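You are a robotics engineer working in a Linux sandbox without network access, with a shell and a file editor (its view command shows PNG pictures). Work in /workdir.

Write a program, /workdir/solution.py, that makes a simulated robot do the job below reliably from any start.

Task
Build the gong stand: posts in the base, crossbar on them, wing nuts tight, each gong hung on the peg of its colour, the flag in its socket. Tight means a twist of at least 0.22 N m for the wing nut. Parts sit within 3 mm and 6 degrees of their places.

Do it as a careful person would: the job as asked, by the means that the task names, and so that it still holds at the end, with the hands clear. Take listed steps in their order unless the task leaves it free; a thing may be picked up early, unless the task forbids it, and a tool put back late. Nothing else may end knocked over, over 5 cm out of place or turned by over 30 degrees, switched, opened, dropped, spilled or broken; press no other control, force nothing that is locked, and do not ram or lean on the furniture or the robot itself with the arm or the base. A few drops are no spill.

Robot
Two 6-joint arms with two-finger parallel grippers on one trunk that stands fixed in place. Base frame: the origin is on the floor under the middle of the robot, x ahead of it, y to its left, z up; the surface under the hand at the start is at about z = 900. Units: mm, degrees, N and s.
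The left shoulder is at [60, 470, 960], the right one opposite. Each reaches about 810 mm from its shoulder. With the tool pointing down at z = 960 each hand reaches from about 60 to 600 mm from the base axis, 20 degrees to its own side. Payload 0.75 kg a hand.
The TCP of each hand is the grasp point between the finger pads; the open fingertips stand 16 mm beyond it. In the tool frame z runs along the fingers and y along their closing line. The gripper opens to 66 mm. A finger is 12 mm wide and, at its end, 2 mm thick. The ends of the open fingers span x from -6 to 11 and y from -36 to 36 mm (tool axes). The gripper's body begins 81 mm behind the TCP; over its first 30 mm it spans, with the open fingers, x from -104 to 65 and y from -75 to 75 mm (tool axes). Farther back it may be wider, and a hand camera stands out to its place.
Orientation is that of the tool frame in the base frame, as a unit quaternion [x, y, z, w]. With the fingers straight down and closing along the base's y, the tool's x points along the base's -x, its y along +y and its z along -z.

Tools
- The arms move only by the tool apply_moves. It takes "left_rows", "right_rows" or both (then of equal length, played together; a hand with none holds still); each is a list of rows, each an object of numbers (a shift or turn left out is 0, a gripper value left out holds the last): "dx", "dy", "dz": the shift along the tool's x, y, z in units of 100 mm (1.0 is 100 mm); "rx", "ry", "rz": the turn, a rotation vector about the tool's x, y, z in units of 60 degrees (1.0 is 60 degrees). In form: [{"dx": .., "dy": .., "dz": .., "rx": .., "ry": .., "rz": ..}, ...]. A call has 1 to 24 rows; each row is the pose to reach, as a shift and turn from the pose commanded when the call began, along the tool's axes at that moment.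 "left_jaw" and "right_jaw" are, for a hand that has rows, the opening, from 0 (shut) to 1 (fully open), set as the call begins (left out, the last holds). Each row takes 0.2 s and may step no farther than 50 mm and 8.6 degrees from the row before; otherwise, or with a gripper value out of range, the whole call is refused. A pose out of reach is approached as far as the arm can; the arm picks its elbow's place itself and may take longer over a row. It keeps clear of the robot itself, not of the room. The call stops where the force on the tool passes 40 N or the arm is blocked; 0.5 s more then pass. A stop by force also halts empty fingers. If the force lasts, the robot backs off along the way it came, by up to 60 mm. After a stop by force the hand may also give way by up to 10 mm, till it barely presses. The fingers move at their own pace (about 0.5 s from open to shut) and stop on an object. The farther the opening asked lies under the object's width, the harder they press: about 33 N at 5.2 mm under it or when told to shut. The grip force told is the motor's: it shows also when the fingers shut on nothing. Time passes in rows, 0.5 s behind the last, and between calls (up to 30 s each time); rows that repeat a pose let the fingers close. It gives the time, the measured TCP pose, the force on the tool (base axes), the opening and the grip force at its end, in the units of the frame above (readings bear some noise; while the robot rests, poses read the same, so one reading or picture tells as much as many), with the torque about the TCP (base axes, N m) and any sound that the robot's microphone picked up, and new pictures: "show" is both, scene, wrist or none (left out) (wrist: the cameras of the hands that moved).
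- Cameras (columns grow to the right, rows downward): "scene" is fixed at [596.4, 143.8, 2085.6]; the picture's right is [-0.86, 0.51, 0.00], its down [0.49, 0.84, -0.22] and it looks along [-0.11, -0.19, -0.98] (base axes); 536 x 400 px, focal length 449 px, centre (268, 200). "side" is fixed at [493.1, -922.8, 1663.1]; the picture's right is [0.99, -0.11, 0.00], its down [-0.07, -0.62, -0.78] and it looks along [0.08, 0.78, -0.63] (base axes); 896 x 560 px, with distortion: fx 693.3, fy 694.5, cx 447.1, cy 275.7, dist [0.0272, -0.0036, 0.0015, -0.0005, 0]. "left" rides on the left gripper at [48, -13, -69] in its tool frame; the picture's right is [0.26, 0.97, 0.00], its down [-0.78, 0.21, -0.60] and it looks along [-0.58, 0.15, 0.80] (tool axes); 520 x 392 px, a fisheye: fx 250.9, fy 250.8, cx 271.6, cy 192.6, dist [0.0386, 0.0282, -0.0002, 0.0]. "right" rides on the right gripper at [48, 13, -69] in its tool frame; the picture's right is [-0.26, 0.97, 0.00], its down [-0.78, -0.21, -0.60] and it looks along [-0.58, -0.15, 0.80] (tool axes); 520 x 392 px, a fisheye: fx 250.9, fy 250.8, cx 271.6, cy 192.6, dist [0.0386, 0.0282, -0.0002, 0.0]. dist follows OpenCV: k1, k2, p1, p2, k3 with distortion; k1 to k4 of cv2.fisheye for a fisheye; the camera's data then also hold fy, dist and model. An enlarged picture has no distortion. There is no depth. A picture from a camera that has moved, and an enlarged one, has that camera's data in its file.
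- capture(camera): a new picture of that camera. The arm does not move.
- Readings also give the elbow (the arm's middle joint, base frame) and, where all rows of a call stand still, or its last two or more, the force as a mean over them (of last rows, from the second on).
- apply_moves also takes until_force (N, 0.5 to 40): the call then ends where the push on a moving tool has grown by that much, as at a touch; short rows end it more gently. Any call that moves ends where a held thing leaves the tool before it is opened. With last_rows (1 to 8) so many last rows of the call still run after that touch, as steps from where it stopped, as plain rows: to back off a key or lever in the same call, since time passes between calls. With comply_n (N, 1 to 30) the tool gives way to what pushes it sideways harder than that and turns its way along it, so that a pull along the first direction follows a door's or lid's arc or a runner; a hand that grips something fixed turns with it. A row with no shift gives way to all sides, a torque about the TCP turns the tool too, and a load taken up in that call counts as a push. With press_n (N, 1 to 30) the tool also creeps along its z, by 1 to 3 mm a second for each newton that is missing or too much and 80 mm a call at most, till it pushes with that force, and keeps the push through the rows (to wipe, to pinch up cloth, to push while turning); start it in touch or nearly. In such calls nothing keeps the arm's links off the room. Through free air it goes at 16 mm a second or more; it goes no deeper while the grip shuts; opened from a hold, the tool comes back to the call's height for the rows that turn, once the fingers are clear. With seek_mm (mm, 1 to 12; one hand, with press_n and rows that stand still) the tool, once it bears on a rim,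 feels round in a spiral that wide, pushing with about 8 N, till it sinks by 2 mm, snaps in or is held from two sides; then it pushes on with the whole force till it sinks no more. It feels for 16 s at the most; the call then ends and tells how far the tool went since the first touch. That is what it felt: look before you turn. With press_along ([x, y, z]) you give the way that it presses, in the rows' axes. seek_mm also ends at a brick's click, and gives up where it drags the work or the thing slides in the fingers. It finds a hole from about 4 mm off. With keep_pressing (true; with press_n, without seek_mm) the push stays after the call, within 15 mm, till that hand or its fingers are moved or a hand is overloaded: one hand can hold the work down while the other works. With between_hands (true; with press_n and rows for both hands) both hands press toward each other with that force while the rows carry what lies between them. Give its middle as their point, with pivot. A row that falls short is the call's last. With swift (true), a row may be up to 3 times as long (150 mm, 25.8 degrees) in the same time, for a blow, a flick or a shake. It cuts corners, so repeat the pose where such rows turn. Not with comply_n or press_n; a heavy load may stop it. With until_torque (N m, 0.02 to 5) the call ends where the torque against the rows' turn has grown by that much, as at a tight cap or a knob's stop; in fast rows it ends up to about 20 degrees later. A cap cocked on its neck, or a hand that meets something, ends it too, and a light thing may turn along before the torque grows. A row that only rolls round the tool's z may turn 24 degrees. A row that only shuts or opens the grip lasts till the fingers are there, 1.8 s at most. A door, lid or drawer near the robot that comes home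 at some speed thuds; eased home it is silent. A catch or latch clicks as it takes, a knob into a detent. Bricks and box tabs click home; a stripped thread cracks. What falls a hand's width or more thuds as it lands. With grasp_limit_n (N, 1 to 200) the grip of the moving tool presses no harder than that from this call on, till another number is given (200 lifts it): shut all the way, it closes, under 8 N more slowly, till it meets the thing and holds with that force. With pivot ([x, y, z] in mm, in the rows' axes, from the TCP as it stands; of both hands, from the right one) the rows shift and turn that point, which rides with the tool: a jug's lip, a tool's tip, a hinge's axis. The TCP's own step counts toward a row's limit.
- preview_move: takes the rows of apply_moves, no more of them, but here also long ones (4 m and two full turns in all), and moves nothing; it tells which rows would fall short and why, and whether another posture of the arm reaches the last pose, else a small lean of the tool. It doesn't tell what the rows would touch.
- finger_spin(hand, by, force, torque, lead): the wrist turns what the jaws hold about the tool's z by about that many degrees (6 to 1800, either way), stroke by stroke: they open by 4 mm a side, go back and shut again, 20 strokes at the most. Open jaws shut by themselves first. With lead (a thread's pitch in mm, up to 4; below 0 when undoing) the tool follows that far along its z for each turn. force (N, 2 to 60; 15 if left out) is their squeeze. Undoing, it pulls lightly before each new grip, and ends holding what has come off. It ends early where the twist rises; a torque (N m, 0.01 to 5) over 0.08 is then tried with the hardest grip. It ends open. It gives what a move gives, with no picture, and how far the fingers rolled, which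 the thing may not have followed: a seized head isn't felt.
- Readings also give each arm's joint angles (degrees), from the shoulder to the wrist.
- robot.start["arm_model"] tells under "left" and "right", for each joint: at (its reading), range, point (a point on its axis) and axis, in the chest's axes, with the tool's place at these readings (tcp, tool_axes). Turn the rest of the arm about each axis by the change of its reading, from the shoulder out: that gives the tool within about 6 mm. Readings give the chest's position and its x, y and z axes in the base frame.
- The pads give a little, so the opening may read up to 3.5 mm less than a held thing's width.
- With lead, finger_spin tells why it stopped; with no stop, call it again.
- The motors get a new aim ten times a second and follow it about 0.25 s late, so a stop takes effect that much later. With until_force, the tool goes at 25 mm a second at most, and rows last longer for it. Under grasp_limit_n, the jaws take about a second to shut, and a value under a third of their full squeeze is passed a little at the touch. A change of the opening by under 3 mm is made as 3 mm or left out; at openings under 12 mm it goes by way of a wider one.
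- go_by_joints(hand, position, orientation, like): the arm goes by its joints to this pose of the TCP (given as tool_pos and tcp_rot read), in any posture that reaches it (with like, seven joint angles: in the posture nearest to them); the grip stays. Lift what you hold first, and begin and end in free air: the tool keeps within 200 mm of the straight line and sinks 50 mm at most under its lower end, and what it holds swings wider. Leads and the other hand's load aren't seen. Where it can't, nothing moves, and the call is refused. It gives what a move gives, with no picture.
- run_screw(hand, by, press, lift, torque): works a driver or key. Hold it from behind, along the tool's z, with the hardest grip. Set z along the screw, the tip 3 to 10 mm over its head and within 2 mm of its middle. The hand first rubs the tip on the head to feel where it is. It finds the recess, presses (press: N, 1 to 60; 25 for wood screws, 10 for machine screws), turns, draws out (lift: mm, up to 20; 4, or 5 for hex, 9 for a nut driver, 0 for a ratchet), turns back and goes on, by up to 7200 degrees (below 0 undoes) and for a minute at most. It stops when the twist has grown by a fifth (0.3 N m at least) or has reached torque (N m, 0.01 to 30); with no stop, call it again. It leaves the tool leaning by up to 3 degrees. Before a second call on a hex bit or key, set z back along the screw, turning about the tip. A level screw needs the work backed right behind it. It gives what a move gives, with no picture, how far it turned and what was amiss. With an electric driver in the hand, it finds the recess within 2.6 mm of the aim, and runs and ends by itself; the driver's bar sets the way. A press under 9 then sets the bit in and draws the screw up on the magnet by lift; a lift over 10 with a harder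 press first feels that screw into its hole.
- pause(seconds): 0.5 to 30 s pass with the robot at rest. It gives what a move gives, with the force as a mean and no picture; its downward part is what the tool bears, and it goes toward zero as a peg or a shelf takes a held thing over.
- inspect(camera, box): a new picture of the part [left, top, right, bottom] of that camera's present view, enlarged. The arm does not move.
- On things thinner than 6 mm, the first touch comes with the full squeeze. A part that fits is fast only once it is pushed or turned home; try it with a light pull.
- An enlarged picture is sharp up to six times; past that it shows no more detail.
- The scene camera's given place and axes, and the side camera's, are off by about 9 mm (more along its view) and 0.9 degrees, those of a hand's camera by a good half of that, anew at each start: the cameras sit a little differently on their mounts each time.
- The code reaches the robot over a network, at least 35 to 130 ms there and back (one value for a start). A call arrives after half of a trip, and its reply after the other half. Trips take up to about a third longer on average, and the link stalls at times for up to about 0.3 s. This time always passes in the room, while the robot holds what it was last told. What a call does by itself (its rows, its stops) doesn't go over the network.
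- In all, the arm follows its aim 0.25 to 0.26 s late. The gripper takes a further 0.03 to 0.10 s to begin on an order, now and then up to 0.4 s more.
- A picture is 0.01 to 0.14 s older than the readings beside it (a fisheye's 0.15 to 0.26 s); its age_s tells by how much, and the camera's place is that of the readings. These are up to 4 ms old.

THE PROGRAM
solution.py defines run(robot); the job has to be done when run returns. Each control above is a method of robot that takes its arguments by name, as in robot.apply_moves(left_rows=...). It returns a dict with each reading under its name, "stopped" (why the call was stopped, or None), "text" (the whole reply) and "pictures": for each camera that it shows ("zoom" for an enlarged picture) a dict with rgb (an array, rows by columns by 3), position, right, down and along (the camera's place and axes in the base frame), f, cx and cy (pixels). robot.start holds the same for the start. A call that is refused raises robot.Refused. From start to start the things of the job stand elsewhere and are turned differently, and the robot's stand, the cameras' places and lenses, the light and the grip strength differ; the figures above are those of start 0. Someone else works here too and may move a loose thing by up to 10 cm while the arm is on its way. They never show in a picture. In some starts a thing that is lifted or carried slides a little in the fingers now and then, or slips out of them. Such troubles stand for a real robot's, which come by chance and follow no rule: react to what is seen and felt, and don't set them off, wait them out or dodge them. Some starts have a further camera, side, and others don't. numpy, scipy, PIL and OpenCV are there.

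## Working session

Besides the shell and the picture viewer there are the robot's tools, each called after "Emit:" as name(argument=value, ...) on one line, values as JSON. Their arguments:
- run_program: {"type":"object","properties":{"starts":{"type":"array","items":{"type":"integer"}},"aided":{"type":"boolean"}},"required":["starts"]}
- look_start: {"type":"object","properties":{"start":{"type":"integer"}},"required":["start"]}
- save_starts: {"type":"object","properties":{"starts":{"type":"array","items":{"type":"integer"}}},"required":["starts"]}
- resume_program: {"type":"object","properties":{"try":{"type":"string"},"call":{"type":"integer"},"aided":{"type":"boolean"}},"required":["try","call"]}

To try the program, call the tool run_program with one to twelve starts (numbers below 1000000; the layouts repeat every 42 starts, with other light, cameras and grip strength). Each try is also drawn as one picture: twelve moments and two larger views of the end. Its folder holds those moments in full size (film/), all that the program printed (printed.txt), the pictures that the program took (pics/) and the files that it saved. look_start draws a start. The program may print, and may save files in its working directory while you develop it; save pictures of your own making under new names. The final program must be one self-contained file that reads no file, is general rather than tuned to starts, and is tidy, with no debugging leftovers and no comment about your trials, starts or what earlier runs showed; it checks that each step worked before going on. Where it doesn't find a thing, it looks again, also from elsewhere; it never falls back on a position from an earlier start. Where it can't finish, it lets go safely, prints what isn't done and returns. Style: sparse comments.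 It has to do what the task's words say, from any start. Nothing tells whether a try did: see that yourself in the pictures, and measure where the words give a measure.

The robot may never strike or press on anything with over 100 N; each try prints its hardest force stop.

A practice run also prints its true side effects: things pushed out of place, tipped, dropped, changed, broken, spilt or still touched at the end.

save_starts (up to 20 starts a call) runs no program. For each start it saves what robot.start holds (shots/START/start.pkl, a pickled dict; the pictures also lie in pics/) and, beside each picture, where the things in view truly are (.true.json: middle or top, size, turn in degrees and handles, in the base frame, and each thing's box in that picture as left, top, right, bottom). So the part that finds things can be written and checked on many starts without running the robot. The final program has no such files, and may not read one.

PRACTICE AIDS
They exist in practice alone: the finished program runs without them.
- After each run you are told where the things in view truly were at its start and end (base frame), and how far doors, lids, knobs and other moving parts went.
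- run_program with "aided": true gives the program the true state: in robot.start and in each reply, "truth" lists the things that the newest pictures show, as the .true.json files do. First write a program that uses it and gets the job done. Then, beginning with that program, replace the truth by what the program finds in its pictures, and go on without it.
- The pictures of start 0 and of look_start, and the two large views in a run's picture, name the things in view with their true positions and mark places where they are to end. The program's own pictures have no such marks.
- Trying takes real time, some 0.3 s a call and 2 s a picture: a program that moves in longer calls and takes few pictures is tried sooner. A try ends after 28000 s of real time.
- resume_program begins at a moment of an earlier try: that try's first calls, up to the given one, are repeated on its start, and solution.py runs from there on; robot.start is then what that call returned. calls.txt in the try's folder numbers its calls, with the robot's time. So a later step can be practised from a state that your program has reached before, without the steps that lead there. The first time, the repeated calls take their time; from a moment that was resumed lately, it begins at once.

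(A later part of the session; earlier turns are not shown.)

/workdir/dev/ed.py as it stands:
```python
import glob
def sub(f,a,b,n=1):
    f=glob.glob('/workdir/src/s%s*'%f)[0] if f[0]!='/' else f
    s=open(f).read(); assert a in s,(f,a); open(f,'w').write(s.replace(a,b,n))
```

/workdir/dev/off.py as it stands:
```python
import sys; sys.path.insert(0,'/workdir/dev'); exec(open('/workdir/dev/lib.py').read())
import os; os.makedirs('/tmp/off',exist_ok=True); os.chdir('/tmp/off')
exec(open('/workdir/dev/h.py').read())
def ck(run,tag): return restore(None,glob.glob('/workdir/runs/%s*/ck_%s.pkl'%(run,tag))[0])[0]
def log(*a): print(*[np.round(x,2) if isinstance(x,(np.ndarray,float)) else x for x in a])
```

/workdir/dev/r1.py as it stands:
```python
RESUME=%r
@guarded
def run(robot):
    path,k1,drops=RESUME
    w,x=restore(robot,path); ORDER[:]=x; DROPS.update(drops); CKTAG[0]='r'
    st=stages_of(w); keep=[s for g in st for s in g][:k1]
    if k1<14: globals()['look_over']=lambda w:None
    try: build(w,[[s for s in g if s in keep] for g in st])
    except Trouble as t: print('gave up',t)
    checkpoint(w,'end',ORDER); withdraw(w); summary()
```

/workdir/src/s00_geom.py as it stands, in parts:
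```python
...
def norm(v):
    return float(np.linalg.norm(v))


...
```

```bash
cd /workdir; awk '$1+0>=828 && $1+0<=841' runs/039_start93/moves.txt | cut -c1-210 | head -40; sed -n 830,843p runs/039_start93/calls.txt | cut -c1-300; cat dev/h.py | head -120
```

```text
829 1 -35.44 5.342 108.561 34.057 26.598 -47.41 -35.838 5.344 110.0 33.951 25.5 -47.588 0.7 -1.0 1.2 0.04 0.03 0.03 1.0 1.0 1.0 0.04 -1.0 1.0 0.074 0.086 -1.102 0.051 1.2 0.341 31.8
831 1 -34.482 9.331 106.641 36.714 23.773 -50.29 -35.036 9.417 109.15 36.906 22.49 -50.379 -1.7 0.9 -0.1 -0.01 0.07 -0.01 1.0 1.0 -1.0 1.0 -1.0 -1.0 0.111 0.166 -1.135 0.031 1.2 0.17 31.8
832 1 -34.383 9.343 106.577 36.27 23.995 -50.101 -35.074 9.526 108.869 36.737 23.028 -50.72 -2.2 0.2 -0.5 -0.02 -0.03 0.01 1.0 1.0 -1.0 -1.0 1.0 -0.28 0.208 0.178 -1.2 -0.18 1.2 0.219 31.8
833 1 -34.266 9.025 106.577 36.139 23.74 -49.646 -34.806 9.556 108.745 36.071 22.814 -50.084 -1.5 0.6 -0.9 0.01 0.0 0.04 1.0 0.43 -1.0 -1.0 -0.36 1.0 0.324 0.135 -1.2 -0.31 1.098 0.444 31.8
834 1 -34.34 8.595 106.656 36.566 23.751 -49.96 -34.774 9.551 108.75 36.395 22.592 -50.124 -1.2 0.3 -0.7 -0.02 -0.03 0.04 0.77 -0.35 -0.82 1.0 -0.3 -0.23 0.307 0.077 -1.187 -0.107 1.103 0.351 31.8
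835 1 -34.34 8.595 106.656 36.566 23.751 -49.96 -34.741 9.492 108.777 36.891 22.543 -50.123 -0.1 0.0 -0.2 0.02 0.05 -0.02 0.77 -0.35 -0.82 1.0 -0.3 -0.23 0.274 0.021 -1.176 -0.067 1.2 0.278 18.9
836 1 -34.286 5.442 102.459 28.977 29.523 -41.019 -34.775 6.511 105.159 28.915 28.279 -41.441 0.1 -0.3 -2.4 0.01 -0.02 0.02 0.74 -1.0 -1.0 -1.0 1.0 1.0 0.274 0.021 -1.176 -0.067 1.2 0.278 18.9
839 -1 -25.1 -14.855 95.926 0.177 95.034 -0.206 -24.566 -13.983 96.052 0.064 94.897 0.387 2.2 -0.8 1.2 -0.03 -0.02 -0.03 -1.0 -1.0 1.0 1.0 1.0 -1.0 0.15 -0.195 0.159 0.077 -0.025 -0.026 38.9
841 1 -61.551 38.16 51.848 44.44 71.531 -76.274 -61.843 37.267 56.268 44.06 69.695 -77.119 -0.8 2.8 -0.7 -0.06 0.02 -0.04 -1.0 1.0 -1.0 1.0 1.0 -1.0 0.274 0.021 -1.176 -0.067 1.2 0.278 18.9
830 1338.6 s inspect
831 1340.4 s apply_moves
832 1341.4 s apply_moves
833 1342.4 s apply_moves
834 1343.3 s apply_moves
835 1344.9 s apply_moves
836 1346.9 s apply_moves
837 1346.9 s inspect
838 1353.5 s apply_moves
839 1357.0 s apply_moves
840 1362.5 s apply_moves
841 1365.1 s apply_moves
842 1365.2 s inspect
843 1370.7 s apply_moves
# ---- dev harness
import resource, pickle, io, time, sys, glob, traceback
np.set_printoptions(precision=2,suppress=True,linewidth=200)
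T0=time.time(); LOGF=[]
def log(*a):
    LOGF.append('[%d %.0f/%.0f] '%(NCALL[0],SIMT[0],time.time()-T0)+' '.join(str(np.round(x,2)) if isinstance(x,(np.ndarray,float)) else str(x) for x in a))
    open('log.txt','a').write(LOGF[-1]+'\n')
NCALL=[0]; SIMT=[0]; TRUTH={}
class Counting:
    def __init__(s,r): s.r=r; s.start=r.start; s.Refused=r.Refused
    def __getattr__(s,n):
        def f(**k):
            r=getattr(s.r,n)(**k); NCALL[0]+=1
            if r.get('stopped'): log('STOP',n,r['stopped'])
            if 'sound' in r or 'ound' in r.get('text',''): log('SOUND',r.get('sound'),[l for l in r['text'].split('\n') if 'ound' in l])
            if 't' in r: SIMT[0]=r['t']
            if r.get('truth'): TRUTH['last']=r['truth']
            return r
        return f
NPIC=[0]
def _note(self,view,camera,thing,placed,others,fit):
    NPIC[0]+=1; name=getattr(thing,'name','fingers').replace(' ','_')
    im=view.rgb[:,:,::-1].astype(np.uint8)
    for d,col in((np.zeros(6),(0,0,255)),(fit.d,(0,255,0))):
        for p in fit.outline(view,d).uv[::1 if col[1] else 2]: cv2.circle(im,tuple(int(x*16) for x in p),10,col,-1,cv2.LINE_AA,4)
    ids={id(t.kind.shape):i for i,t in enumerate(self.things)}; ids.update({id(FINGERS[1]):'f1',id(FINGERS[-1]):'f-1',id(HAND_SHAPE):'h',id(FOREARM_SHAPE):'a',id(OWN_HAND_SHAPE):'o'})
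    pickle.dump(dict(call=NCALL[0],camera=camera,name=name,T=view.T,focal=view.focal,centre=view.centre,dist=view.dist,placed=[(ids[id(a)],b) for a,b in placed],others=[(ids[id(a)],b) for a,b in others],cov=fit.root@fit.root.T,pivot=fit.pivot,d=fit.d,q=fit.quality,sup=fit.support,sum=int(view.rgb.sum())),open('fits.pkl','ab'))
    cv2.putText(im,'%.2f'%fit.quality,(4,30),0,.5,(0,255,255),1)
    cv2.imwrite('f%04d_%s_%s.jpg'%(NCALL[0],camera,name),im,[1,75])
    log('  fit',camera,name,'q %.2f sup %d'%(fit.quality,fit.support),fit.d.round(1),'sd',np.sqrt(np.diag(fit.root@fit.root.T)).round(1))
World.note=_note
class _P(pickle.Pickler):
    def persistent_id(s,o):
        if isinstance(o,Counting): return ('robot',)
        if isinstance(o,Kind): return ('kind',s.kinds[id(o)])
        if isinstance(o,type) and globals().get(o.__name__) is o and o.__module__==World.__module__: return ('cls',o.__name__)
    def reducer_override(s,o):
        if type(o).__module__==World.__module__ and not isinstance(o,(type,tuple)) and hasattr(o,'__dict__') and not callable(o):
            return object.__new__,(type(o),),o.__dict__
        if isinstance(o,(Grip,Hold,Place,Step)): return type(o),tuple(o)
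        return NotImplemented
def checkpoint(w,tag,extra=None):
    f=open('ck_%s.pkl'%tag,'wb'); p=_P(f); p.kinds={id(t.kind):i for i,t in enumerate(w.things)}
    for v in w.whole.values(): v.maps={}
    p.dump((w,NCALL[0],extra)); f.close(); log('CHECKPOINT',tag,'call',NCALL[0],'rss',resource.getrusage(0).ru_maxrss//1000)
def restore(robot,path):
    class Rb: start=pickle.load(open('/workdir/shots/0/start.pkl','rb'))
    kinds=[t.kind for t in World(Rb).things]
    class U(pickle.Unpickler):
        def persistent_load(s,i): return robot if i[0]=='robot' else kinds[i[1]] if i[0]=='kind' else globals()[i[1]]
    w,NCALL[0],extra=U(open(path,'rb')).load(); w.threaded=getattr(w,'threaded',set()); w.tight=set(w.tight)
    for t in w.things: t.fumbled=getattr(t,'fumbled',0)
    return w,extra
GONG_SLOT=dict(white=(0,-38),yellow=(58,38),orange=(-58,38),red=(-58,-38),green=(0,38),blue=(58,-38))
def from_truth(w,T):
    g=lambda n:[t for t in T if t['name']==n]
    def put(th,t,z=900,sg=(2,2,.1,.05,.05,1.5)):
        R=rot(Z,t['yaw']); c=np.array(t['centre'])-R@th.kind.centre; c[2]=z
        th.put(pose(c,R),sg); th.found=True
    b=dict(g('gong stand base')[0]); b['yaw']=b['yaw']%180-180; put(w.base,b); put(w.bar,g('crossbar')[0])
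    ps=g('square post'); fl=g('wind flag')[0]; ps.sort(key=lambda t:-norm(np.subtract(t['centre'],fl['centre'])))
    put(w.post_holder,ps[1])
    t=g('white gong')[0]; put(w.gong_holder,dict(yaw=t['yaw'],centre=t['centre']+rot(Z,t['yaw'])@(0,38,0)))
    for p,x in zip(w.posts,(-50,0)): p.put(w.post_holder.W@pose((x,0,5)),(.5,.5,.2,.7,.7,1.5),w.post_holder); p.found=True
    w.flag.put(w.post_holder.W@pose((50,0,4.7)),(.4,.4,.3,2,2,4),w.post_holder); w.flag.found=True
    for c,th in w.gongs.items(): th.put(w.gong_holder.W@pose((*GONG_SLOT[c],5)),(.5,.3,.2,1,.3,.7),w.gong_holder); th.found=True
    for n,t in zip(w.nuts,g('wing nut')):
        W=pose((*t['centre'][:2],908.5),rot(Z,t['yaw'])@rot(X,90))@pose((0,0,-11.5)); n.put(W,(2,.1,2,1,3,6)); n.found=True
    w.front=w.bar.centre[0]-30
def guarded(f):
    def run(robot):
        try: f(Counting(robot))
        except Exception: log(traceback.format_exc()); print(traceback.format_exc()[-900:])
        print('calls',NCALL[0],'real %.0f'%(time.time()-T0))
    return run
def snap(w,tag,points,cam='side',margin=30):
    p=w.robot.start['pictures'].get(cam) if 'pictures' in w.robot.start else None
    v=w.whole[cam]; uv=v.pixels(np.reshape(points,(-1,3))); c=uv.mean(0); h=np.ptp(uv,axis=0).max()/2+margin*v.scale(np.reshape(points,(-1,3))[0])
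    b=np.clip([c[0]-h*1.6,c[1]-h,c[0]+h*1.6,c[1]+h],0,[v.width,v.height]*2)
    r=w.robot.inspect(camera=cam,box=b.tolist()); cv2.imwrite('s%04d_%s.jpg'%(NCALL[0],tag),r['pictures']['zoom']['rgb'][:,:,::-1])
def tr(name):
    return [(t['centre'],t['yaw']) for t in TRUTH.get('last',[]) if name in t['name']]
_send=Arm.send
def _send2(self,aims,jaw=None,**how):
    r=_send(self,aims,jaw,**how)
    open('moves.txt','a').write(' '.join(map(str,[NCALL[0],self.side,*self.aim.round(3),*self.q.round(3),*self.wrench,*self.way.round(2),*self.bias.round(3),self.width]))+'\n')
    return r
Arm.send=_send2

def _report(self,t):
    tb=traceback.extract_tb(t.__traceback__); log('TROUBLE',type(t).__name__,t,'<'.join(f.name for f in tb[:0:-1] if f.name!='g'), '' if isinstance(t,Trouble) else 'BUG '+''.join(traceback.format_tb(t.__traceback__)[-3:]))
World.report=_report
def _wrap(name,owner=None):
    f=getattr(owner,name) if owner else globals()[name]
    def g(*a,**k):
        t=time.time(); r=f(*a,**k)
        if name=='plan': log('plan %.1fs'%(time.time()-t),a[1].name,*[(h.arm.name,round(float(h.cost),1),h.grip.T[:3,2].round(1),h.grip.T[:3,3].round()) for h in r or ()])
        elif owner is Seat: log('seat',name,a[1:] if name=='hover' else '',a[0].misses().ravel().round(1),a[0].arm.wrench[:3],'doubt %.1f'%max(a[0].doubts(),key=COST)[0])
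        elif name=='pull_tight': log(name,*r,a[0].width,a[0].wrench)
        elif name=='close_on': log('closed',a[0].name,a[1].name,a[0].width,a[2].width)
        else: log(name,'%.1fs'%(time.time()-t),*[getattr(x,'name','') for x in a],r,*[x.centre.round() for x in a if isinstance(x,Thing)])
        return r
    setattr(owner,name,g) if owner else globals().__setitem__(name,g)
for _n in ('plan','close_on','pass_to','put_down','shed','pull_tight','refind','draw_near','locate','calibrate','second_look','is_at','look_over'): _wrap(_n)
_rake=rake
def rake(w,t):
    log('RAKE',t.name,t.centre.round()); _rake(w,t)
for _n in ('hover','touched','release','watch','probe'): _wrap(_n,Seat)

_tv=top_view
def top_view(w,c):
    v=_tv(w,c); cv2.imwrite('top%04d.jpg'%NCALL[0],v.rgb[:,:,::-1]); pickle.dump(dict(rgb=v.rgb,f=v.focal[0],position=v.T[:3,3],cx=v.centre[0]+.5,cy=v.centre[1]+.5,right=X,down=-Y,along=-Z),open('top%04d.pkl'%NCALL[0],'wb')); return v

_attempt=attempt; STAGES=[]; NATT=[0]; CKTAG=['']
def attempt(w,step,trouble,afresh):
    k=[s for st in STAGES for s in st].index(step) if STAGES else -1
    if trouble is None and w.robot: checkpoint(w,CKTAG[0]+str(k),ORDER)
    log('STEP',k,step.name); return _attempt(w,step,trouble,afresh)
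_stages=stages_of; ORDER=[]
def stages_of(w):
```

```bash
cd /workdir; cat > /tmp/sat.py <<'E'
import numpy as np,glob,sys
for f in sorted(glob.glob('runs/03[3-9]_start*/moves.txt')):
    try: M=np.loadtxt(f)
    except Exception as e: print(f,'?'); continue
    out=[]
    for side in (1,-1):
        m=M[M[:,1]==side]; sat=(np.abs(m[:,26:32])>=1.15).any(1)
        # runs of saturation
        k=0
        while k<len(m):
            if sat[k]:
                j=k
                while j<len(m) and sat[j]: j+=1
                if j-k>=5: out.append((side,int(m[k,0]),j-k))
                k=j
            else: k+=1
    if out: print(f.split('/')[1],out)
E
python3 /tmp/sat.py; awk '$2==1 && $1+0>=790 && $1+0<=829' runs/039_start93/moves.txt | cut -c1-210
```

```text
033_start44 [(-1, 705, 6)]
033_start46 [(1, 804, 14), (1, 826, 5)]
033_start47 [(-1, 589, 7), (-1, 603, 10)]
033_start53 [(-1, 263, 29), (-1, 310, 5), (-1, 328, 12), (-1, 345, 5), (-1, 353, 7), (-1, 498, 13), (-1, 910, 10)]
034_start57 [(1, 427, 6)]
037_start62 [(1, 592, 5), (1, 600, 9), (1, 761, 7), (1, 831, 5)]
037_start65 [(1, 528, 6)]
037_start66 [(-1, 501, 5)]
038_start42 [(1, 764, 8), (1, 785, 6), (1, 792, 9), (1, 901, 5)]
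038_start85 [(1, 705, 8)]
039_start93 [(1, 729, 12), (1, 826, 290), (-1, 576, 5)]
796 1 -32.719 31.09 64.026 -43.819 67.516 -42.645 -32.528 31.905 65.089 -43.412 66.466 -43.021 -0.5 0.9 0.8 0.05 0.01 -0.05 -1.0 1.0 -1.0 -1.0 -1.0 -1.0 0.025 -0.127 -0.606 0.186 0.842 0.635 28.9
797 1 -27.738 26.176 62.109 -42.902 74.32 -43.03 -28.087 27.891 64.085 -43.029 73.232 -43.019 1.1 0.2 -1.2 0.0 0.01 0.04 1.0 -1.0 -1.0 1.0 1.0 -1.0 0.025 -0.127 -0.606 0.186 0.842 0.635 28.9
801 1 -29.552 22.908 58.052 -45.22 70.267 -42.624 -29.388 24.223 60.487 -44.682 68.992 -42.846 0.0 0.4 -1.5 0.03 -0.01 -0.01 -1.0 -1.0 -1.0 -1.0 -1.0 -0.31 0.062 -0.106 -0.793 0.223 0.949 0.402 28.9
826 1 -29.552 22.908 58.052 -45.22 70.267 -42.624 -29.59 23.813 60.072 -44.929 68.97 -42.855 -0.1 0.5 -0.9 0.02 0.02 0.01 -1.0 -1.0 -1.0 -1.0 -1.0 -0.31 0.074 0.086 -1.102 0.051 1.2 0.341 31.8
827 1 -36.701 1.252 109.442 32.58 28.908 -46.358 -36.871 3.003 109.66 34.054 29.314 -49.276 1.6 -1.3 0.7 -0.01 0.02 0.05 -1.0 -1.0 1.0 1.0 -1.0 -1.0 0.074 0.086 -1.102 0.051 1.2 0.341 31.8
829 1 -35.44 5.342 108.561 34.057 26.598 -47.41 -35.838 5.344 110.0 33.951 25.5 -47.588 0.7 -1.0 1.2 0.04 0.03 0.03 1.0 1.0 1.0 0.04 -1.0 1.0 0.074 0.086 -1.102 0.051 1.2 0.341 31.8
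```

```bash
cd /workdir; awk '$2==1 && $1+0>=690 && $1+0<=745' runs/039_start93/moves.txt | awk '{printf "%s aim-q:",$1; for(i=3;i<=8;i++) printf " %.1f",$i-$(i+6); printf "  q:"; for(i=9;i<=14;i++) printf " %.0f",$i; printf "  F %s %s %s bias",$15,$16,$17; for(i=27;i<=32;i++) printf " %.1f",$i; print " w",$33}'; grep -n -E "STOP|SOUND" runs/039_start93/log.txt | cut -c1-200 | tail -12
```

```text
700 aim-q: -0.2 -1.5 -0.1 -0.1 -0.3 0.9  q: -58 42 48 17 56 52  F 0.3 0.3 -0.4 bias -0.1 -0.4 0.1 -0.1 0.5 1.0 w 28.9
701 aim-q: -0.4 -2.5 0.2 -0.2 0.2 0.6  q: -60 35 52 18 60 51  F 2.1 -4.0 0.9 bias -0.1 -0.4 0.1 -0.1 0.5 1.0 w 28.9
706 aim-q: 0.1 -1.2 -0.6 -0.6 -0.3 0.3  q: -53 40 44 -3 43 45  F -2.3 3.4 -1.1 bias -0.1 -0.6 0.3 -0.2 0.4 0.8 w 28.9
724 aim-q: -0.0 -1.4 -0.2 -0.5 -0.0 0.6  q: -53 41 44 -3 43 45  F -0.3 0.2 -0.1 bias -0.1 -0.6 0.4 -0.4 0.2 0.6 w 31.8
726 aim-q: 0.8 -1.0 -0.8 -0.6 0.3 1.3  q: -26 -8 112 7 47 -16  F 1.9 -1.0 1.0 bias -0.1 -0.6 0.4 -0.4 0.2 0.6 w 31.8
728 aim-q: 1.0 -0.3 -0.9 -0.9 0.0 2.3  q: -26 -5 113 7 44 -17  F 0.0 -0.6 0.5 bias 0.2 -0.3 -0.0 -0.5 0.3 1.1 w 31.8
729 aim-q: 1.0 -0.4 -1.5 -0.9 0.4 2.5  q: -26 -5 113 7 43 -17  F -1.0 -0.4 0.0 bias 0.5 -0.3 -0.2 -0.7 0.3 1.2 w 31.8
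730 aim-q: 0.9 -0.5 -1.5 -0.8 0.2 2.4  q: -25 -5 112 7 44 -17  F -1.6 0.2 -0.3 bias 0.6 -0.2 -0.3 -0.8 0.5 1.2 w 31.8
731 aim-q: 0.8 -0.6 -1.6 -0.4 0.5 1.9  q: -25 -5 112 7 44 -16  F -1.6 -0.7 -1.9 bias 0.7 -0.3 -0.4 -0.7 0.4 1.2 w 31.8
732 aim-q: 0.6 -0.5 -1.7 -1.1 0.7 2.1  q: -25 -5 112 8 44 -16  F -1.5 0.0 -1.1 bias 0.6 -0.3 -0.5 -0.6 0.5 1.2 w 31.8
733 aim-q: 0.4 -0.5 -1.7 -1.2 0.5 2.5  q: -25 -5 112 7 44 -17  F -1.2 0.3 -1.3 bias 0.6 -0.3 -0.6 -0.9 0.6 1.2 w 31.8
734 aim-q: 0.4 -0.4 -1.8 -1.1 0.5 2.2  q: -25 -5 112 7 44 -16  F -0.1 0.9 -0.2 bias 0.6 -0.3 -0.7 -1.0 0.6 1.2 w 31.8
735 aim-q: 0.4 -0.4 -1.8 -1.1 0.4 2.3  q: -26 -5 112 7 44 -17  F -1.4 1.3 -0.3 bias 0.5 -0.2 -0.7 -1.0 0.6 1.2 w 31.8
737 aim-q: 1.0 -0.4 -0.9 -0.6 0.4 2.3  q: -25 -2 113 7 40 -17  F 0.0 -0.4 0.6 bias 0.6 -0.2 -0.7 -1.0 0.5 1.2 w 31.8
738 aim-q: 1.0 -0.4 -1.0 -1.1 0.5 2.3  q: -25 -2 113 8 40 -17  F 0.1 -1.2 0.4 bias 0.7 -0.2 -0.7 -0.8 0.6 1.2 w 31.8
739 aim-q: 1.0 -0.4 -1.0 -1.0 0.6 2.2  q: -25 -2 113 8 40 -17  F -0.4 -0.4 2.2 bias 0.7 -0.2 -0.7 -1.0 0.7 1.2 w 19.2
740 aim-q: 0.9 -1.2 -2.0 -1.3 0.7 2.8  q: -25 -4 108 7 47 -17  F 0.5 -0.6 -1.8 bias 0.7 -0.2 -0.7 -1.0 0.7 1.2 w 19.2
743 aim-q: -0.4 -1.1 -0.9 0.3 0.0 0.5  q: -53 35 53 25 77 -63  F -2.1 3.4 -1.7 bias 0.7 -0.2 -0.7 -1.0 0.7 1.2 w 19.2
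378:[473 816/844] STOP apply_moves stopped in row 18 (left hand): the torque grew by the amount asked; the commanded pose is now the measured one
424:[623 1060/1133] STOP apply_moves stopped in row 21 (right hand): the torque grew by the amount asked; the commanded pose is now the measured one
425:[625 1067/1138] STOP apply_moves stopped in row 2 (right hand): the held thing left the tool; the commanded pose is now the measured one
430:[641 1086/1161] STOP apply_moves stopped in row 8 (right hand): the torque grew by the amount asked; the commanded pose is now the measured one
435:[657 1104/1186] STOP apply_moves stopped in row 8 (right hand): the torque grew by the amount asked; the commanded pose is now the measured one
```

```bash
cd /workdir/dev; python3 - <<'E'
from ed import sub
sub('40','''        if not touching and not stopped:
            if np.abs(miss).max() < 2.5:
                self.bias = np.clip(self.bias + .5 * miss, -1.2, 1.2)
            elif norm(self.wrench[:3]) < 7:
''','''        if not touching and not stopped:
            unloaded = norm(self.wrench[:3]) < 7
            if np.abs(miss).max() < 2.5:
                wanted = self.bias + .5 * miss
                self.bias = np.clip(wanted, -1.2, 1.2)
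                self.aim = self.aim - unloaded * (wanted - self.bias)
            elif unloaded:
''')
E
cd /workdir; for d in runs/039_start*; do echo $d; grep -E "pull_tight|TROUBLE" $d/log.txt | cut -c1-150; done
```

```text
runs/039_start51
[470 833/860] pull_tight 6 0.38 16.2 [ 0.4   1.2  13.5   0.11  0.27  0.38]
[488 854/883] pull_tight 6 0.5 17.2 [-4.7   3.    1.3  -0.13  0.02  0.5 ]
[639 1101/1163] pull_tight 15 0.4 17.5 [-1.3   1.3   1.3  -0.42  0.4   0.4 ]
runs/039_start86
[531 944/961] pull_tight 6 0.38 18.4 [-0.6   0.1   2.9   0.48  0.51  0.38]
[550 967/990] pull_tight 9 0.55 16.7 [ 0.2  -0.6  10.1   0.18  0.24  0.55]
[720 1258/1309] pull_tight 9 0.38 16.7 [ 4.2   6.2   4.3  -0.4   0.4   0.38]
[738 1281/1333] pull_tight 3 0.54 16.7 [-1.2  -1.2   0.   -0.22 -0.19  0.54]
runs/039_start87
[487 820/848] pull_tight 9 0.42 16.8 [-1.2   1.4   0.7   0.11  0.34  0.42]
[626 1053/1103] pull_tight 12 0.3 15.9 [-2.5  -3.2   6.    0.08  0.48  0.3 ]
[640 1071/1121] pull_tight 3 0.41 15.9 [-4.8  -3.8  -0.2   0.13  0.28  0.41]
runs/039_start88
[306 532/528] TROUBLE Lost the wing nut is not where it was thought to be reach_for<pick<bring<fetch<start_nut<attempt<attempt 
[556 955/951] pull_tight 9 0.39 18.0 [ 0.4   0.7  -3.2   0.13  0.44  0.39]
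[725 1246/1260] pull_tight 3 0.5 16.8 [ 3.7   7.4   8.1  -0.18 -0.03  0.5 ]
runs/039_start89
[261 433/459] TROUBLE Slipped the wing nut slipped from the right hand check_held<pick<bring<fetch<start_nut<attempt<attempt 
[518 903/955] pull_tight 12 0.44 16.6 [-2.1   2.    2.1  -0.01  0.36  0.44]
[661 1144/1210] pull_tight 3 0.41 16.2 [-3.8  -1.3   0.   -0.2   0.1   0.41]
runs/039_start90
[505 879/895] pull_tight 9 0.42 16.8 [1.7  0.5  5.7  0.18 0.43 0.42]
[676 1160/1204] pull_tight 36 0.41 17.2 [ 2.    3.7  -1.   -0.4   0.15  0.41]
runs/039_start91
[228 406/397] TROUBLE Slipped the crossbar slipped from the right hand check_held<enter<lay_bar<attempt<attempt 
[261 467/451] TROUBLE Lost the crossbar is not where it was thought to be reach_for<pick<bring<lay_bar<attempt<attempt 
[401 665/673] TROUBLE Lost the wing nut is not where it was thought to be reach_for<pick<bring<fetch<start_nut<attempt<attempt 
[689 1189/1202] pull_tight 3 0.49 18.6 [ 0.4  -0.4   4.8   0.29  0.17  0.49]
[849 1464/1488] pull_tight 9 0.38 17.5 [-1.5   1.3  -1.9  -0.37  0.57  0.38]
[867 1486/1515] pull_tight 3 0.43 18.6 [-1.   -1.9   3.8  -0.08  0.11  0.43]
runs/039_start93
[485 833/863] pull_tight 15 0.41 16.6 [-5.3   4.8   5.   -0.25  0.27  0.41]
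[632 1076/1150] pull_tight 6 0.38 16.6 [ 0.8   3.4   5.5  -0.28  0.14  0.38]
[649 1097/1176] pull_tight 3 0.38 16.6 [-2.6  -1.6   6.6  -0.11  0.04  0.38]
[666 1115/1203] pull_tight 6 0.61 17.0 [-2.8  -2.    8.8  -0.24  0.46  0.61]
[955 1495/1601] TROUBLE Trouble the yellow gong doesn't go in enter<hang_gong<attempt<attempt 
[1070 1625/1769] TROUBLE Trouble the yellow gong doesn't go in enter<hang_gong<attempt<attempt 
[1191 1761/1967] TROUBLE Lost the yellow gong is not where it was thought to be look<release<hang_gong<attempt<attempt 
```

```bash
cd /workdir; cat src/s80_job.py
```

```text
# ---------------------------------------------------------------- finding things again

def clear_view(world):
    for arm in world.arms:
        if not arm.held:
            park(arm)


def aim_camera(world, points, distances, cost_of):
    """Turns the camera of the nearest empty hand that can do so on the points; gives its name, or None."""
    for arm in sorted(world.arms, key=lambda arm: norm(points[0] - arm.stand[:3, 3])):
        try:
            if not arm.held:
                go(arm, vantage(arm, points, distances, cost_of))
                return arm.name
        except NoWay:
            continue
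    return None


def second_look(world, thing):
    """Whether a hand's camera finds a thing, looking across the way in which its place is least sure."""
    blind = world.beliefs.doubt(thing, world.base, thing.centre)[1]
    flat = thing.W[:3, 1] * (thing in world.gongs.values())
    camera = aim_camera(world, at(thing.W, thing.kind.points[::7]), (170, 300), lambda ways, _: (
        4 * (ways @ blind) ** 2 + 5 * (ways[:, 2] - .5) ** 2 + 9 * np.maximum(norm(flat) / 2 - np.abs(ways @ flat), 0)))
    if thing.kind.rolls and thing.parent:
        world.spin(thing, camera or "scene")
    return world.sight(thing, [camera or "scene"])


def surveys(world, last):
    """Views of the bench from above, then by the hands' cameras, beginning where a thing was last."""
    yield Survey(world)
    spots = box_points((340, 500), (-380, -130, 130, 380), [world.table])
    if last is not None:
        spots = np.r_[[np.r_[last[:2], world.table]], spots[np.linalg.norm(spots - last, axis=1).argsort()]]
    for spot in spots:
        camera = aim_camera(world, spot + box_points((-40, 0, 40), (-40, 0, 40), [5]), (260, 400),
                            lambda ways, _: -10 * ways[:, 2])
        if camera:
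            yield Survey(world, camera)


def hunt(world, thing, clue):
    """Looks at a spot from two more sides, and believes the thing there if one pose of it fits all the pictures."""
    kind, spot, clues, side = thing.kind, clue.spot, [clue], 0 * Z
    for _ in range(2):
        camera = aim_camera(world, spot + box_points((-20, 0, 20), (-20, 0, 20), (0, 12)), np.add((160, 240), kind.size / 2),
                            lambda ways, _: 8 * (ways[:, 2] - .6) ** 2 + 6 * np.abs(ways @ side))
        view = camera and world.picture(camera, spot[None], kind.size / 2 + 35)
        if not view or view.dist is not None:
            return False
        clues.append(Clue(view, kind, spot, world.screens(camera)))
        side = unit((view.T[:3, 3] - spot) * (1, 1, 0))
    quality, W = best_pose(clues, world.table)
    W = max((V for V in W @ np.array(turned(0 * Z, 90)) if kind.apart(at(V, kind.points), W) < .5), key=lambda V: V[2, 1])
    twins = [other for other in world.things if other.found and other.kind is kind]
    if quality < .4 or any(kind.apart(twin.centre[None], W) < 3 for twin in twins):
        return False
    thing.put(W, (1.5, 1.5, 1.5, 3, 3, 3), world.cameras[camera], pose(at(W, kind.centre)))
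    thing.attach(None)
    thing.found = True
    return world.observe(view, camera, thing) is not False


def sightings(world, thing, last):
    """Tries one likely place for a thing after another; yields whether it seems to be there."""
    tried = []
    for survey in surveys(world, last):
        if last is None or thing.kind.size > 150:
            yield survey.find(thing, last)
            continue
        for clue in survey.clues(thing, last, tried)[:4 if survey.camera == "scene" else 2]:
            tried.append(clue.spot)
            yield hunt(world, thing, clue)


def locate(world, thing, last=None):
    """Finds a thing on the bench; one that can be gripped is then looked at from close by."""
    before, fixture = thing.W, thing.found and not thing.kind.grips
    thing.found = fixture
    for seen in sightings(world, thing, last):
        if seen and (not thing.kind.grips or second_look(world, thing) and (world.lay(thing) or second_look(world, thing))):
            world.clutter = [b for b in world.clutter if thing.kind.cloud.gaps(thing.W, [b])[0] > 0]
            thing.mounted = False
            return
        thing.put(before, (5, 5, .5, .5, .5, 3))
        thing.found = fixture
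    raise Trouble("the %s is nowhere to be seen" % thing.name)


def is_at(world, thing, parent, T):
    """Whether a thing is in its seat or its holder, which may have been moved."""
    carrier, before = world.base if parent.rides_on(world.base) else parent, thing.W
    stood_there = thing.parent is parent
    if not stood_there:
        thing.put(parent.W @ T, (1, 1, 2, 3, 3, 8), parent)
    thing.found = True
    if world.sight(carrier, ["scene"]) and second_look(world, thing):
        return True
    if stood_there:
        locate(world, carrier, carrier.centre)
        if second_look(world, thing):
            return True
        before = thing.W
    thing.put(before, 6 * [1])
    thing.found = False
    return False


def is_pinned(world, thing):
    """Whether what has been built since keeps a thing from leaving its seat."""
    if thing in world.posts:
        return world.bar.mounted
    return any(nut.mounted for nut in world.nuts) if thing is world.bar else thing in world.threaded


def refind(world, thing):
    """Looks for a thing that has gone astray: in its seat and its holder, then on the bench."""
    pinned = is_pinned(world, thing)
    haunts = [haunt[:2] for haunt in (thing.place, not pinned and thing.home) if haunt]
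    haunts.sort(key=lambda haunt: norm(at(haunt[0].W @ haunt[1], thing.kind.centre) - thing.centre))
    clear_view(world)
    if not any(is_at(world, thing, *haunt) for haunt in haunts):
        if pinned:
            thing.put(thing.place.parent.W @ thing.place.T, 6 * [1], thing.place.parent)
            thing.found = True
        else:
            locate(world, thing, thing.centre)
    thing.mounted = pinned or bool(thing.place) and thing.in_place()
    if thing.mounted:
        thing.attach(thing.place.parent)


# ---------------------------------------------------------------- the job

Step = collections.namedtuple("Step", "name thing do tightens", defaults=(False,))
TRIES = 9


def fill_holders(world, survey):
    """Believes the posts, the flag and the gongs into their holders, as the pictures show them."""
    holder, things = world.post_holder, (*world.posts, world.flag)
    layouts = [[pose(R=rot(Z, a)) @ pose((x, 0, 5)) for x in (-50, 0, 50)] for a in (0, 180)]
    view = world.picture("scene", at(holder.W, box_points((-90, 90), (-20, 20), (0, 140))))
    fits = [Fit(view, [(thing.kind.shape, holder.W @ T) for thing, T in zip(things, layout)],
                np.diag([2, 2, 2, .5, .5, .5]), holder.centre, world.screens("scene")) for layout in layouts]
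    for thing, T in zip(things, layouts[int(fits[1].quality > fits[0].quality)]):
        thing.put(holder.W @ T, (.5, .5, .3, 1.5, 1.5, 3), holder)
        thing.found, thing.home = True, (holder, T)
    holder = world.gong_holder
    plates = [at(holder.W @ T, box_points((-9, 9), (-2, 2), (15, 55))) for T in GONG_SLOTS]
    for gong, T in zip(map(world.gongs.get, survey.match_colours(plates)), GONG_SLOTS):
        gong.put(holder.W @ T, (.5, .3, .2, 1, .3, .7), holder)
        gong.found, gong.home = True, (holder, T)


def get_ready(world):
    def find(thing):
        if not survey.find(thing):
            locate(world, thing)

    world.clutter = [box((200, 1200), (-900, 900), (world.table, world.table + 160))]
    for arm in world.arms:
        arm.go_by_joints(arm.q - (0, 3, 0, 0, 0, 0))
    clear_view(world)
    survey = Survey(world)
    world.rim = survey.outline()
    for thing in (world.base, world.gong_holder, world.post_holder):
        find(thing)
    fill_holders(world, survey)
    find(world.bar)
    collars = [at(world.bar.W, box_points((x - 4, x + 4), (-18, -11), (10, 13))) for x in PEGS]
    world.pegs = dict(zip(survey.match_colours(collars), PEGS))
    world.clutter = survey.clutter()
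    for arm, holder in zip(world.arms, sorted((world.gong_holder, world.post_holder), key=lambda h: -h.centre[1])):
        front, saved = world.base.centre - 40 * X, world.beliefs.saved()
        middle = (front + holder.centre) / 2
        for _ in range(3):
            world.beliefs.restore(saved)
            for each in world.arms:
                each.take_readings(each.reply)
            if calibrate(arm, [front, middle, front, middle, middle, holder.centre]):
                break
        park(arm)
    for nut in world.nuts:
        find(nut)
    world.first, world.clutter = survey, survey.clutter()
    world.rim = np.r_[survey.outline(), [(1, 0, -world.base.centre[0] - 35)]]


def stages_of(world):
    """The steps of the job; within a stage their order is free."""
    do = functools.partial
    pairs = list(zip(sorted(world.nuts, key=lambda nut: -nut.centre[1]), world.posts))
    return [[Step("a post in the base", post, do(set_post, world, post, x)) for post, x in zip(world.posts, (-SPAN, SPAN))],
            [Step("the crossbar on the posts", world.bar, do(lay_bar, world))],
            [Step("a wing nut on its stud", nut, do(start_nut, world, nut, post)) for nut, post in pairs],
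            [Step("a wing nut tight", nut, do(tighten, world, nut, post), True) for nut, post in pairs],
            [Step("the %s on its peg" % gong.name, gong, do(hang_gong, world, colour))
             for colour, gong in sorted(world.gongs.items(), key=lambda item: item[1].centre[0])],
            [Step("the flag in its socket", world.flag, do(set_flag, world))]]


def undone(world, steps):
    return [step for step in steps
            if not (step.thing.found and step.thing.mounted) or step.tightens and step.thing not in world.tight]


def attempt(world, step, trouble, afresh):
    """Puts right what went wrong last, then does the step."""
    for arm in world.arms:
        if arm.held and (afresh or arm.held is not step.thing or isinstance(trouble, Slipped) and trouble.arm is arm):
            shed(arm)
    if isinstance(trouble, Lost):
        refind(world, trouble.thing)
    if not step.thing.found:
        refind(world, step.thing)
    if undone(world, [step]) and step.thing.mounted == step.tightens:
        step.do()


def look_over(world):
    """Checks that what was hung and stuck on the stand is still there."""
    for half in (-1, 1):
        things = [thing for thing in (*world.gongs.values(), world.flag)
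                  if (half * at(inv(world.bar.W), thing.W[:3, 3])[0] > -half * 5)]
        points = np.vstack([at(thing.W, thing.kind.points[::15]) for thing in things])
        front = unit(.4 * Z - world.bar.W[:3, 1])
        camera = aim_camera(world, points, (200, 330), lambda ways, _: -10 * ways @ front)
        for thing in things:
            thing.loosen((1, 1, 1, 2, 2, 3), thing.W @ pose(thing.place.tips[0]))
        for thing, seen in zip(things, world.look(camera or "scene", [world.bar] + things)[1:]):
            thing.found = bool(seen) and thing.in_place()


def build(world, stages):
    failures, trouble, checks = collections.defaultdict(list), None, 0
    while True:
        steps = next(filter(None, (undone(world, stage) for stage in stages)), None)
        if steps:
            step = min(steps, key=lambda step: len(failures[step]) // 3)
            if len(failures[step]) >= TRIES:
                raise failures[step][-1]
            try:
                trouble = attempt(world, step, trouble, len(failures[step]) % 3 == 0)
            except (Trouble, ValueError, IndexError) as why:
                world.report(why)
                trouble = why
                failures[step].append(why)
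        elif checks < 2:
            look_over(world)
            checks += 1 if any(undone(world, stage) for stage in stages) else 2
        else:
            return


def withdraw(world):
    for arm, _ in itertools.product(world.arms, range(2)):
        try:
            if arm.held:
                shed(arm)
            park(arm)
        except Trouble as trouble:
            print("The %s hand can't withdraw yet: %s." % (arm.name, trouble))


def run(robot):
    world, stages = World(robot), None
    try:
        get_ready(world)
        stages = stages_of(world)
        build(world, stages)
    except (Trouble, ValueError, IndexError) as trouble:
        print("Gave up: %s." % trouble)
    withdraw(world)
    left = [step.name for stage in stages or stages_of(world) for step in undone(world, stage)]
    print("Not done: %s." % ", ".join(left) if left else "The gong stand is built.")
```

```bash
cd /workdir; cat src/s50_scene.py; sed -n 120,200p dev/h.py; cat dev/m1.py; grep -n "note\b\|report\b" dev/kinsim.py dev/r1.py dev/m2.py dev/off.py
```

```text
# ---------------------------------------------------------------- the robot's room and its cameras

def solid_shape(boxes):
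    s = Shape()
    for T, half in boxes:
        s.solid(at(T, box_points(*zip(-half, half))))
    return s


HAND_SHAPE, FOREARM_SHAPE = solid_shape(HAND), solid_shape(FOREARM)
OWN_HAND_SHAPE = solid_shape(HAND[:4])


class World:
    def __init__(self, robot):
        self.robot, self.beliefs = robot, Beliefs()
        self.left, self.right = self.arms = Arm(self, "left"), Arm(self, "right")
        self.whole = {name: View(picture) for name, picture in robot.start["pictures"].items()}
        self.cameras = {"scene": Frame(self.beliefs, self.whole["scene"].told, (7, 7, 12, .6, .6, .6)),
                        "left": self.left.camera, "right": self.right.camera}
        self.table, self.clutter, self.things, self.rim, self.pegs = 900.0, [], [], None, {}
        self.first, self.threaded, self.tight = None, set(), set()
        post, nut = post_kind(), nut_kind()
        self.base, self.bar, self.flag = (self.add(*row) for row in (
            ("base", base_kind()), ("crossbar", bar_kind()), ("flag", flag_kind())))
        self.gong_holder = self.add("gong holder", holder_kind(180, 130, 16))
        self.post_holder = self.add("post holder", holder_kind(150, 45, 24))
        self.posts, self.nuts = [self.add("post", post) for _ in "ab"], [self.add("wing nut", nut) for _ in "ab"]
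        self.gongs = {colour: self.add(colour + " gong", gong_kind(colour)) for colour in COLOURS}

    def add(self, name, kind):
        self.things.append(Thing(self.beliefs, name, kind))
        return self.things[-1]

    def other(self, arm):
        return self.right if arm is self.left else self.left

    def act(self, control, **arguments):
        try:
            reply = getattr(self.robot, control)(**arguments)
        except self.robot.Refused as why:
            raise Trouble("%s was refused: %s" % (control, why))
        for arm in self.arms:
            arm.take_readings(reply)
        return reply

    def lay(self, thing):
        """Takes in that a thing rests level on what is under it, unless it looks otherwise or may be propped up."""
        W, centre, loose = thing.W, thing.centre, bool(thing.kind.grips)
        props = self.props([other for other in self.things if other.rides_on(thing)]) if loose else []
        floor = max([self.table] + [T[2, 3] + half[2] for T, half in props if T[2, 3] < centre[2]
                                    and (np.abs(at(inv(T), centre)) < half)[:2].all()])
        rest = max(thing.kind.rests, key=lambda T: T[2, :3] @ W[2, :3])
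        spot = flat_pose(*centre[:2], floor, yaw_of(W[:3, 0]))
        if thing.kind.cloud.gaps(shifted(spot @ rest, 2 * Z), props)[0] < 1.5:
            return False
        sigmas = (99, 99, .5, 3, 14, 99) if thing.kind.rolls else (99, 99, .1, .05, .05, 99)
        return self.beliefs.tell(Marker(thing, inv(rest)), None, spot, sigmas, 25 if loose else np.inf)

    def landing(self, high, low, short):
        """The point so much short of where a line down to the bench first meets something known."""
        line = np.linspace(high, low, 100)
        met = np.any([box_distance(at(inv(T), line), half) < 0 for T, half in self.props()], 0)
        return line[met.argmax() if met.any() else -1] + short * unit(high - low)

    def cluttered(self, spot):
        return any(box_distance(at(inv(T), spot), half) < 1 for T, half in self.clutter)

    def trim_clutter(self):
        """Drops the boxes that only stand for what tall ones hid from the camera; tells whether there were any."""
        eye, tall, kept = self.cameras["scene"].W[:3, 3], [b for b in self.clutter if b[1][2] > 60], []
        for T, half in self.clutter:
            corners = at(T, box_points(*zip(-half[:2], half[:2]), [0]))
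            rays = corners[:, None] + np.linspace(0, .16, 30)[:, None] * (eye - corners)[:, None]
            hidden = [(box_distance(at(inv(B), rays), size) < 6).any(1) for B, size in tall]
            if half[2] > 60 or not np.any(hidden, 0).all():
                kept.append((T, half))
        trimmed, self.clutter = len(kept) < len(self.clutter), kept
        return trimmed

    def inland(self, points):
        """How far points lie within the part of the bench that is worked on."""
        return -(points[..., :2] @ self.rim[:, :2].T + self.rim[:, 2]).max(-1)

    def peril(self, points):
        """How far beyond that part a thing might get if it fell from these points."""
        return (points[..., 2] - self.table) / 4 - self.inland(points)

    def jostle(self):
        """After a touch the stand may have shifted, and what isn't tight yet may have wobbled."""
        self.base.loosen((.4, .4, 0, 0, 0, .15))
        play = .2 if len(self.tight) == 2 else 1
        for post in self.posts:
            if post.mounted:
                post.loosen(play * np.array([.1, .1, .1, .5, .3, .3]))
        if self.bar.mounted:
            self.bar.loosen(play * np.array([.7, 1.2, .2, 1.5, .1, .3]))
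            for post, x in zip(self.posts, (-SPAN, SPAN)):
                self.beliefs.tell(Marker(self.bar, pose((x, 0, 0))), post,
                                  pose(at(post.W, SHOULDER * Z), self.bar.W[:3, :3]), (.6, .6, 1, 99, 99, 99))

    def props(self, without=()):
        """The arms' feet and all things that are in no hand."""
        boxes = [box((-90, 90), (-90, 90), (-100, 50), arm.stand) for arm in self.arms]
        for thing in self.things:
            if (thing.found or thing.mounted) and thing not in without and all(thing is not arm.held for arm in self.arms):
                boxes += thing.boxes
        return boxes

    def fixed_boxes(self, without=()):
        return [box((-500, 1500), (-1500, 1500), (self.table - 500, self.table))] + self.clutter + self.props(without)

    def obstacles(self, arm):
        """What an arm has to keep off: the things, and the other arm."""
        other = self.other(arm)
        return self.fixed_boxes() + (other.held.boxes if other.held not in (None, arm.held) else []), other.boxes()

    def screens(self, camera, without=()):
        """All that may hide something from a camera."""
        placed = [(thing.kind.shape, thing.W) for thing in self.things if thing.found and thing not in without]
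        for arm in self.arms:
            tool, forearm = arm.poses(arm.q)
            if arm.tool not in without:
                placed += fingers_at(tool, arm.width)
            placed += [(OWN_HAND_SHAPE, tool)] if camera == arm.name else [(HAND_SHAPE, tool), (FOREARM_SHAPE, forearm)]
        return placed

    def blank(self, camera):
        """The camera's whole view as it stands now, to project with."""
        view = copy.copy(self.whole[camera])
        view.T = self.cameras[camera].W
        return view

    def picture(self, camera, points=None, margin=10.0):
        """A new picture, enlarged round the points; None where they are out of sight."""
        view = self.blank(camera)
        if points is None:
            return View(self.robot.capture(camera=camera)["pictures"][camera], view.T)
        uv = view.pixels(points)
        seen = view.inside(uv) & ((points - view.T[:3, 3]) @ view.T[:3, 2] > 20)
        if not seen.any():
            return None
        size = np.array([view.width, view.height])
        shape = np.ones(2) if view.dist is not None else size / size[0]
        half = (np.ptp(uv[seen], axis=0) / 2 + margin * view.scale(points[seen].mean(0))) / shape
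        if view.dist is not None and half.max() > 150:
            return self.picture(camera)
        half = np.clip(half.max(), size[0] / 12, (size / shape).min() / 2 - 1) * shape
        middle = np.clip((uv[seen].min(0) + uv[seen].max(0)) / 2, half, size - half - 1)
        reply = self.robot.inspect(camera=camera, box=np.r_[middle - half, middle + half].round(1).tolist())
        return View(reply["pictures"]["zoom"], view.T)

    def observe(self, view, camera, thing, *fellows, slack=(1.0, 1.0), least=.45):
        """Fits a thing in a picture and learns from it: True, False where it isn't there, None if out of sight."""
        eye, hand = self.cameras[camera], next((arm for arm in self.arms if arm.tool is thing), None)
        view.T, others = eye.W, self.screens(camera, (thing, *fellows))
        placed = fingers_at(hand.W, hand.width) if hand else [(t.kind.shape, t.W) for t in (thing, *fellows)]
        line = Outline(view, placed, others, 0 * Z)
        shown, extra = line.weight.sum(), np.repeat(slack, 3)
        if shown < 16:
            return None
        pivot = line.points.mean(0)
        spread = 1.5 * self.beliefs.spread(thing, eye, pivot) + np.diag(extra ** 2)
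        # Gleams and threads drown the outline in a very close picture; few edges, or edges far off, may be chance.
        for view in dict.fromkeys((view, view.shrunk(int(view.scale(pivot) / 2.25)))):
            fit = Fit(view, placed, spread, pivot, others)
            self.note(view, camera, thing, placed, others, fit)
            if shown > 12 + 3 * slack[0] and fit.quality > least + 1.5 / shown + .005 * fit.d @ fit.prior @ fit.d:
                break
        else:
            return False if shown > 24 else None
        rows, values = fit.measurement(view)
        noise = np.eye(len(rows)) + bool(fellows) * (rows * extra ** 2) @ rows.T
        if not self.beliefs.learn(thing, eye, pivot, rows, values, noise, 25):
            thing.loosen(6 * [.3] if hand else 1.5 * extra, pose(pivot))
            for arm in self.arms:
                if eye.rides_on(arm.tool) != thing.rides_on(arm.tool):
                    arm.tool.loosen(extra * np.repeat((1.5, .4), 3))
            return self.beliefs.learn(thing, eye, pivot, rows, values, noise, 40)
        return True

    def note(self, *_):
        pass

    def look(self, camera, things, points=None, margin=10.0, slacks=((1, 1), (3, 3))):
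        """Observes things in one new picture, searching wider for those that aren't found at once."""
        if points is None:
            points = np.vstack([at(thing.W, thing.kind.points) for thing in things])
        view = self.picture(camera, points, margin)
        verdicts = dict.fromkeys(things, view and False)
        for slack, thing in itertools.product(slacks, things):
            if verdicts[thing] is False:
                verdicts[thing] = self.observe(view, camera, thing, slack=slack)
        return list(verdicts.values())

    def sight(self, thing, cameras):
        """Whether one of the cameras finds a thing near where it is believed."""
        return any([self.look(camera, [thing], margin=16, slacks=((1, 1), (3, 4), (6, 8)))[0] for camera in cameras])

    def spin(self, thing, camera):
        """Believes a thing that is free to turn in its seat at the angle that fits a picture best."""
        view, others = self.picture(camera, at(thing.W, thing.kind.points)), self.screens(camera, [thing])
        spread = self.beliefs.spread(thing, self.cameras[camera], thing.centre) + np.diag([2, 2, 2, 2, 2, 100])
        if view:
            thing.T = thing.T @ max(turned(0 * Z, 30), key=lambda T: Fit(
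                view, [(thing.kind.shape, thing.W @ T)], spread, thing.centre, others).quality)
            thing.loosen((0, 0, 0, 0, 0, 15))

    def report(self, *_):
        pass
def stages_of(w):
    st=_stages(w)
    if not ORDER: ORDER[:]=[w.things.index(s.thing) for s in st[2]]
    elif ORDER!=[w.things.index(s.thing) for s in st[2]]:
        n=[w.things[i] for i in ORDER]; P=functools.partial
        st[2]=[s._replace(thing=a,do=P(start_nut,w,a,p)) for s,a,p in zip(st[2],n,w.posts)]; st[3]=[s._replace(thing=a,do=P(tighten,w,a,p)) for s,a,p in zip(st[3],n,w.posts)]
    STAGES[:]=st
    log(*[(th.name,th.centre[:2].round().tolist()) for th in w.things],w.pegs); return st
DROPPED=collections.Counter(); DROPS={}; DR=np.random.default_rng(); _send3=Arm.send; DROPAT=[None]
def _send4(self,aims,jaw=None,**how):
    key=self.held and self.held.name.split()[-1]
    if key and DROPS.get(key,0)>DROPPED[id(self.held)] and jaw is None and not self.world.other(self).held and len(aims)>4 and DR.random()<(.55 if len(aims)>11 else .22):
        DROPPED[id(self.held)]+=1; n=DR.integers(1,len(aims)); _send3(self,aims[:n],**how); log('FORCED DROP',self.held.name,self.held.centre.round())
        held,self.held=self.held,None; _send3(self,[self.aim]*3,self.width+5); _send3(self,[self.aim]*3,0); self.held=held; aims=[self.aim]
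    return _send3(self,aims,jaw,**how)
Arm.send=_send4
_find=Survey.find
def _find2(s,thing,last=None):
    t=time.time(); r=_find(s,thing,last); log('find',s.camera,thing.name,r,thing.centre.round(),thing.W[2,:3].round(1),'%.0fs'%(time.time()-t)); return r
Survey.find=_find2
def summary(): print('troubles',list(collections.Counter(l.split('TROUBLE ')[1][:44] for l in LOGF if 'TROUBLE' in l).items())[:6],'sim',SIMT[0])

_bp=best_pose; WORLD=[None]
def best_pose(clues,table):
    t=time.time(); q,W=_bp(clues,table); ims=[]
    for c in clues:
        v=c.whole; k=300/max(v.width,v.height); im=cv2.resize(v.rgb,None,fx=k,fy=k,interpolation=cv2.INTER_CUBIC)[:,:,::-1].copy()
        for p in Outline(v,[(c.kind.shape,W)],c.screens,c.spot).uv: cv2.circle(im,tuple(int(x*16) for x in (p+.5)*k),10,(0,255,0),-1,cv2.LINE_AA,4)
        ims.append(cv2.copyMakeBorder(im[:300,:300],0,300-min(len(im),300),0,300-min(im.shape[1],300),0))
    im=np.hstack(ims); cv2.putText(im,'%.2f'%q,(4,20),0,.6,(0,255,255),2); cv2.imwrite('h%04d.jpg'%NCALL[0],im)
    if WORLD[0]:
        w=WORLD[0]; ids={id(t.kind.shape):i for i,t in enumerate(w.things)}; ids.update({id(FINGERS[1]):'f1',id(FINGERS[-1]):'f-1',id(HAND_SHAPE):'h',id(FOREARM_SHAPE):'a',id(OWN_HAND_SHAPE):'o'})
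        pickle.dump([dict(rgb=c.whole.rgb.copy(),T=c.whole.T,focal=c.whole.focal,centre=c.whole.centre,spot=c.spot,kind=ids[id(c.kind.shape)],screens=[(ids[id(a)],b) for a,b in c.screens],q=q,W=W) for c in clues],open('h%04d.pkl'%NCALL[0],'wb'))
    log('HUNT %.2f %.0fs'%(q,time.time()-t),clues[0].spot.round(),at(W,clues[0].kind.centre).round(),W[2,:3].round(1)); return q,W
_spots=Survey.clues
def _spots2(s,thing,last,tried):
    r=_spots(s,thing,last,tried); WORLD[0]=s.world; log('spots',s.camera,thing.name,last.round(),[x.spot.round().tolist() for x in r[:4]]); return r
Survey.clues=_spots2
_run=run
@guarded
def run(robot):
    _run(robot); summary()
dev/kinsim.py:12:_obs=World.observe; World.note=lambda *a:None
```

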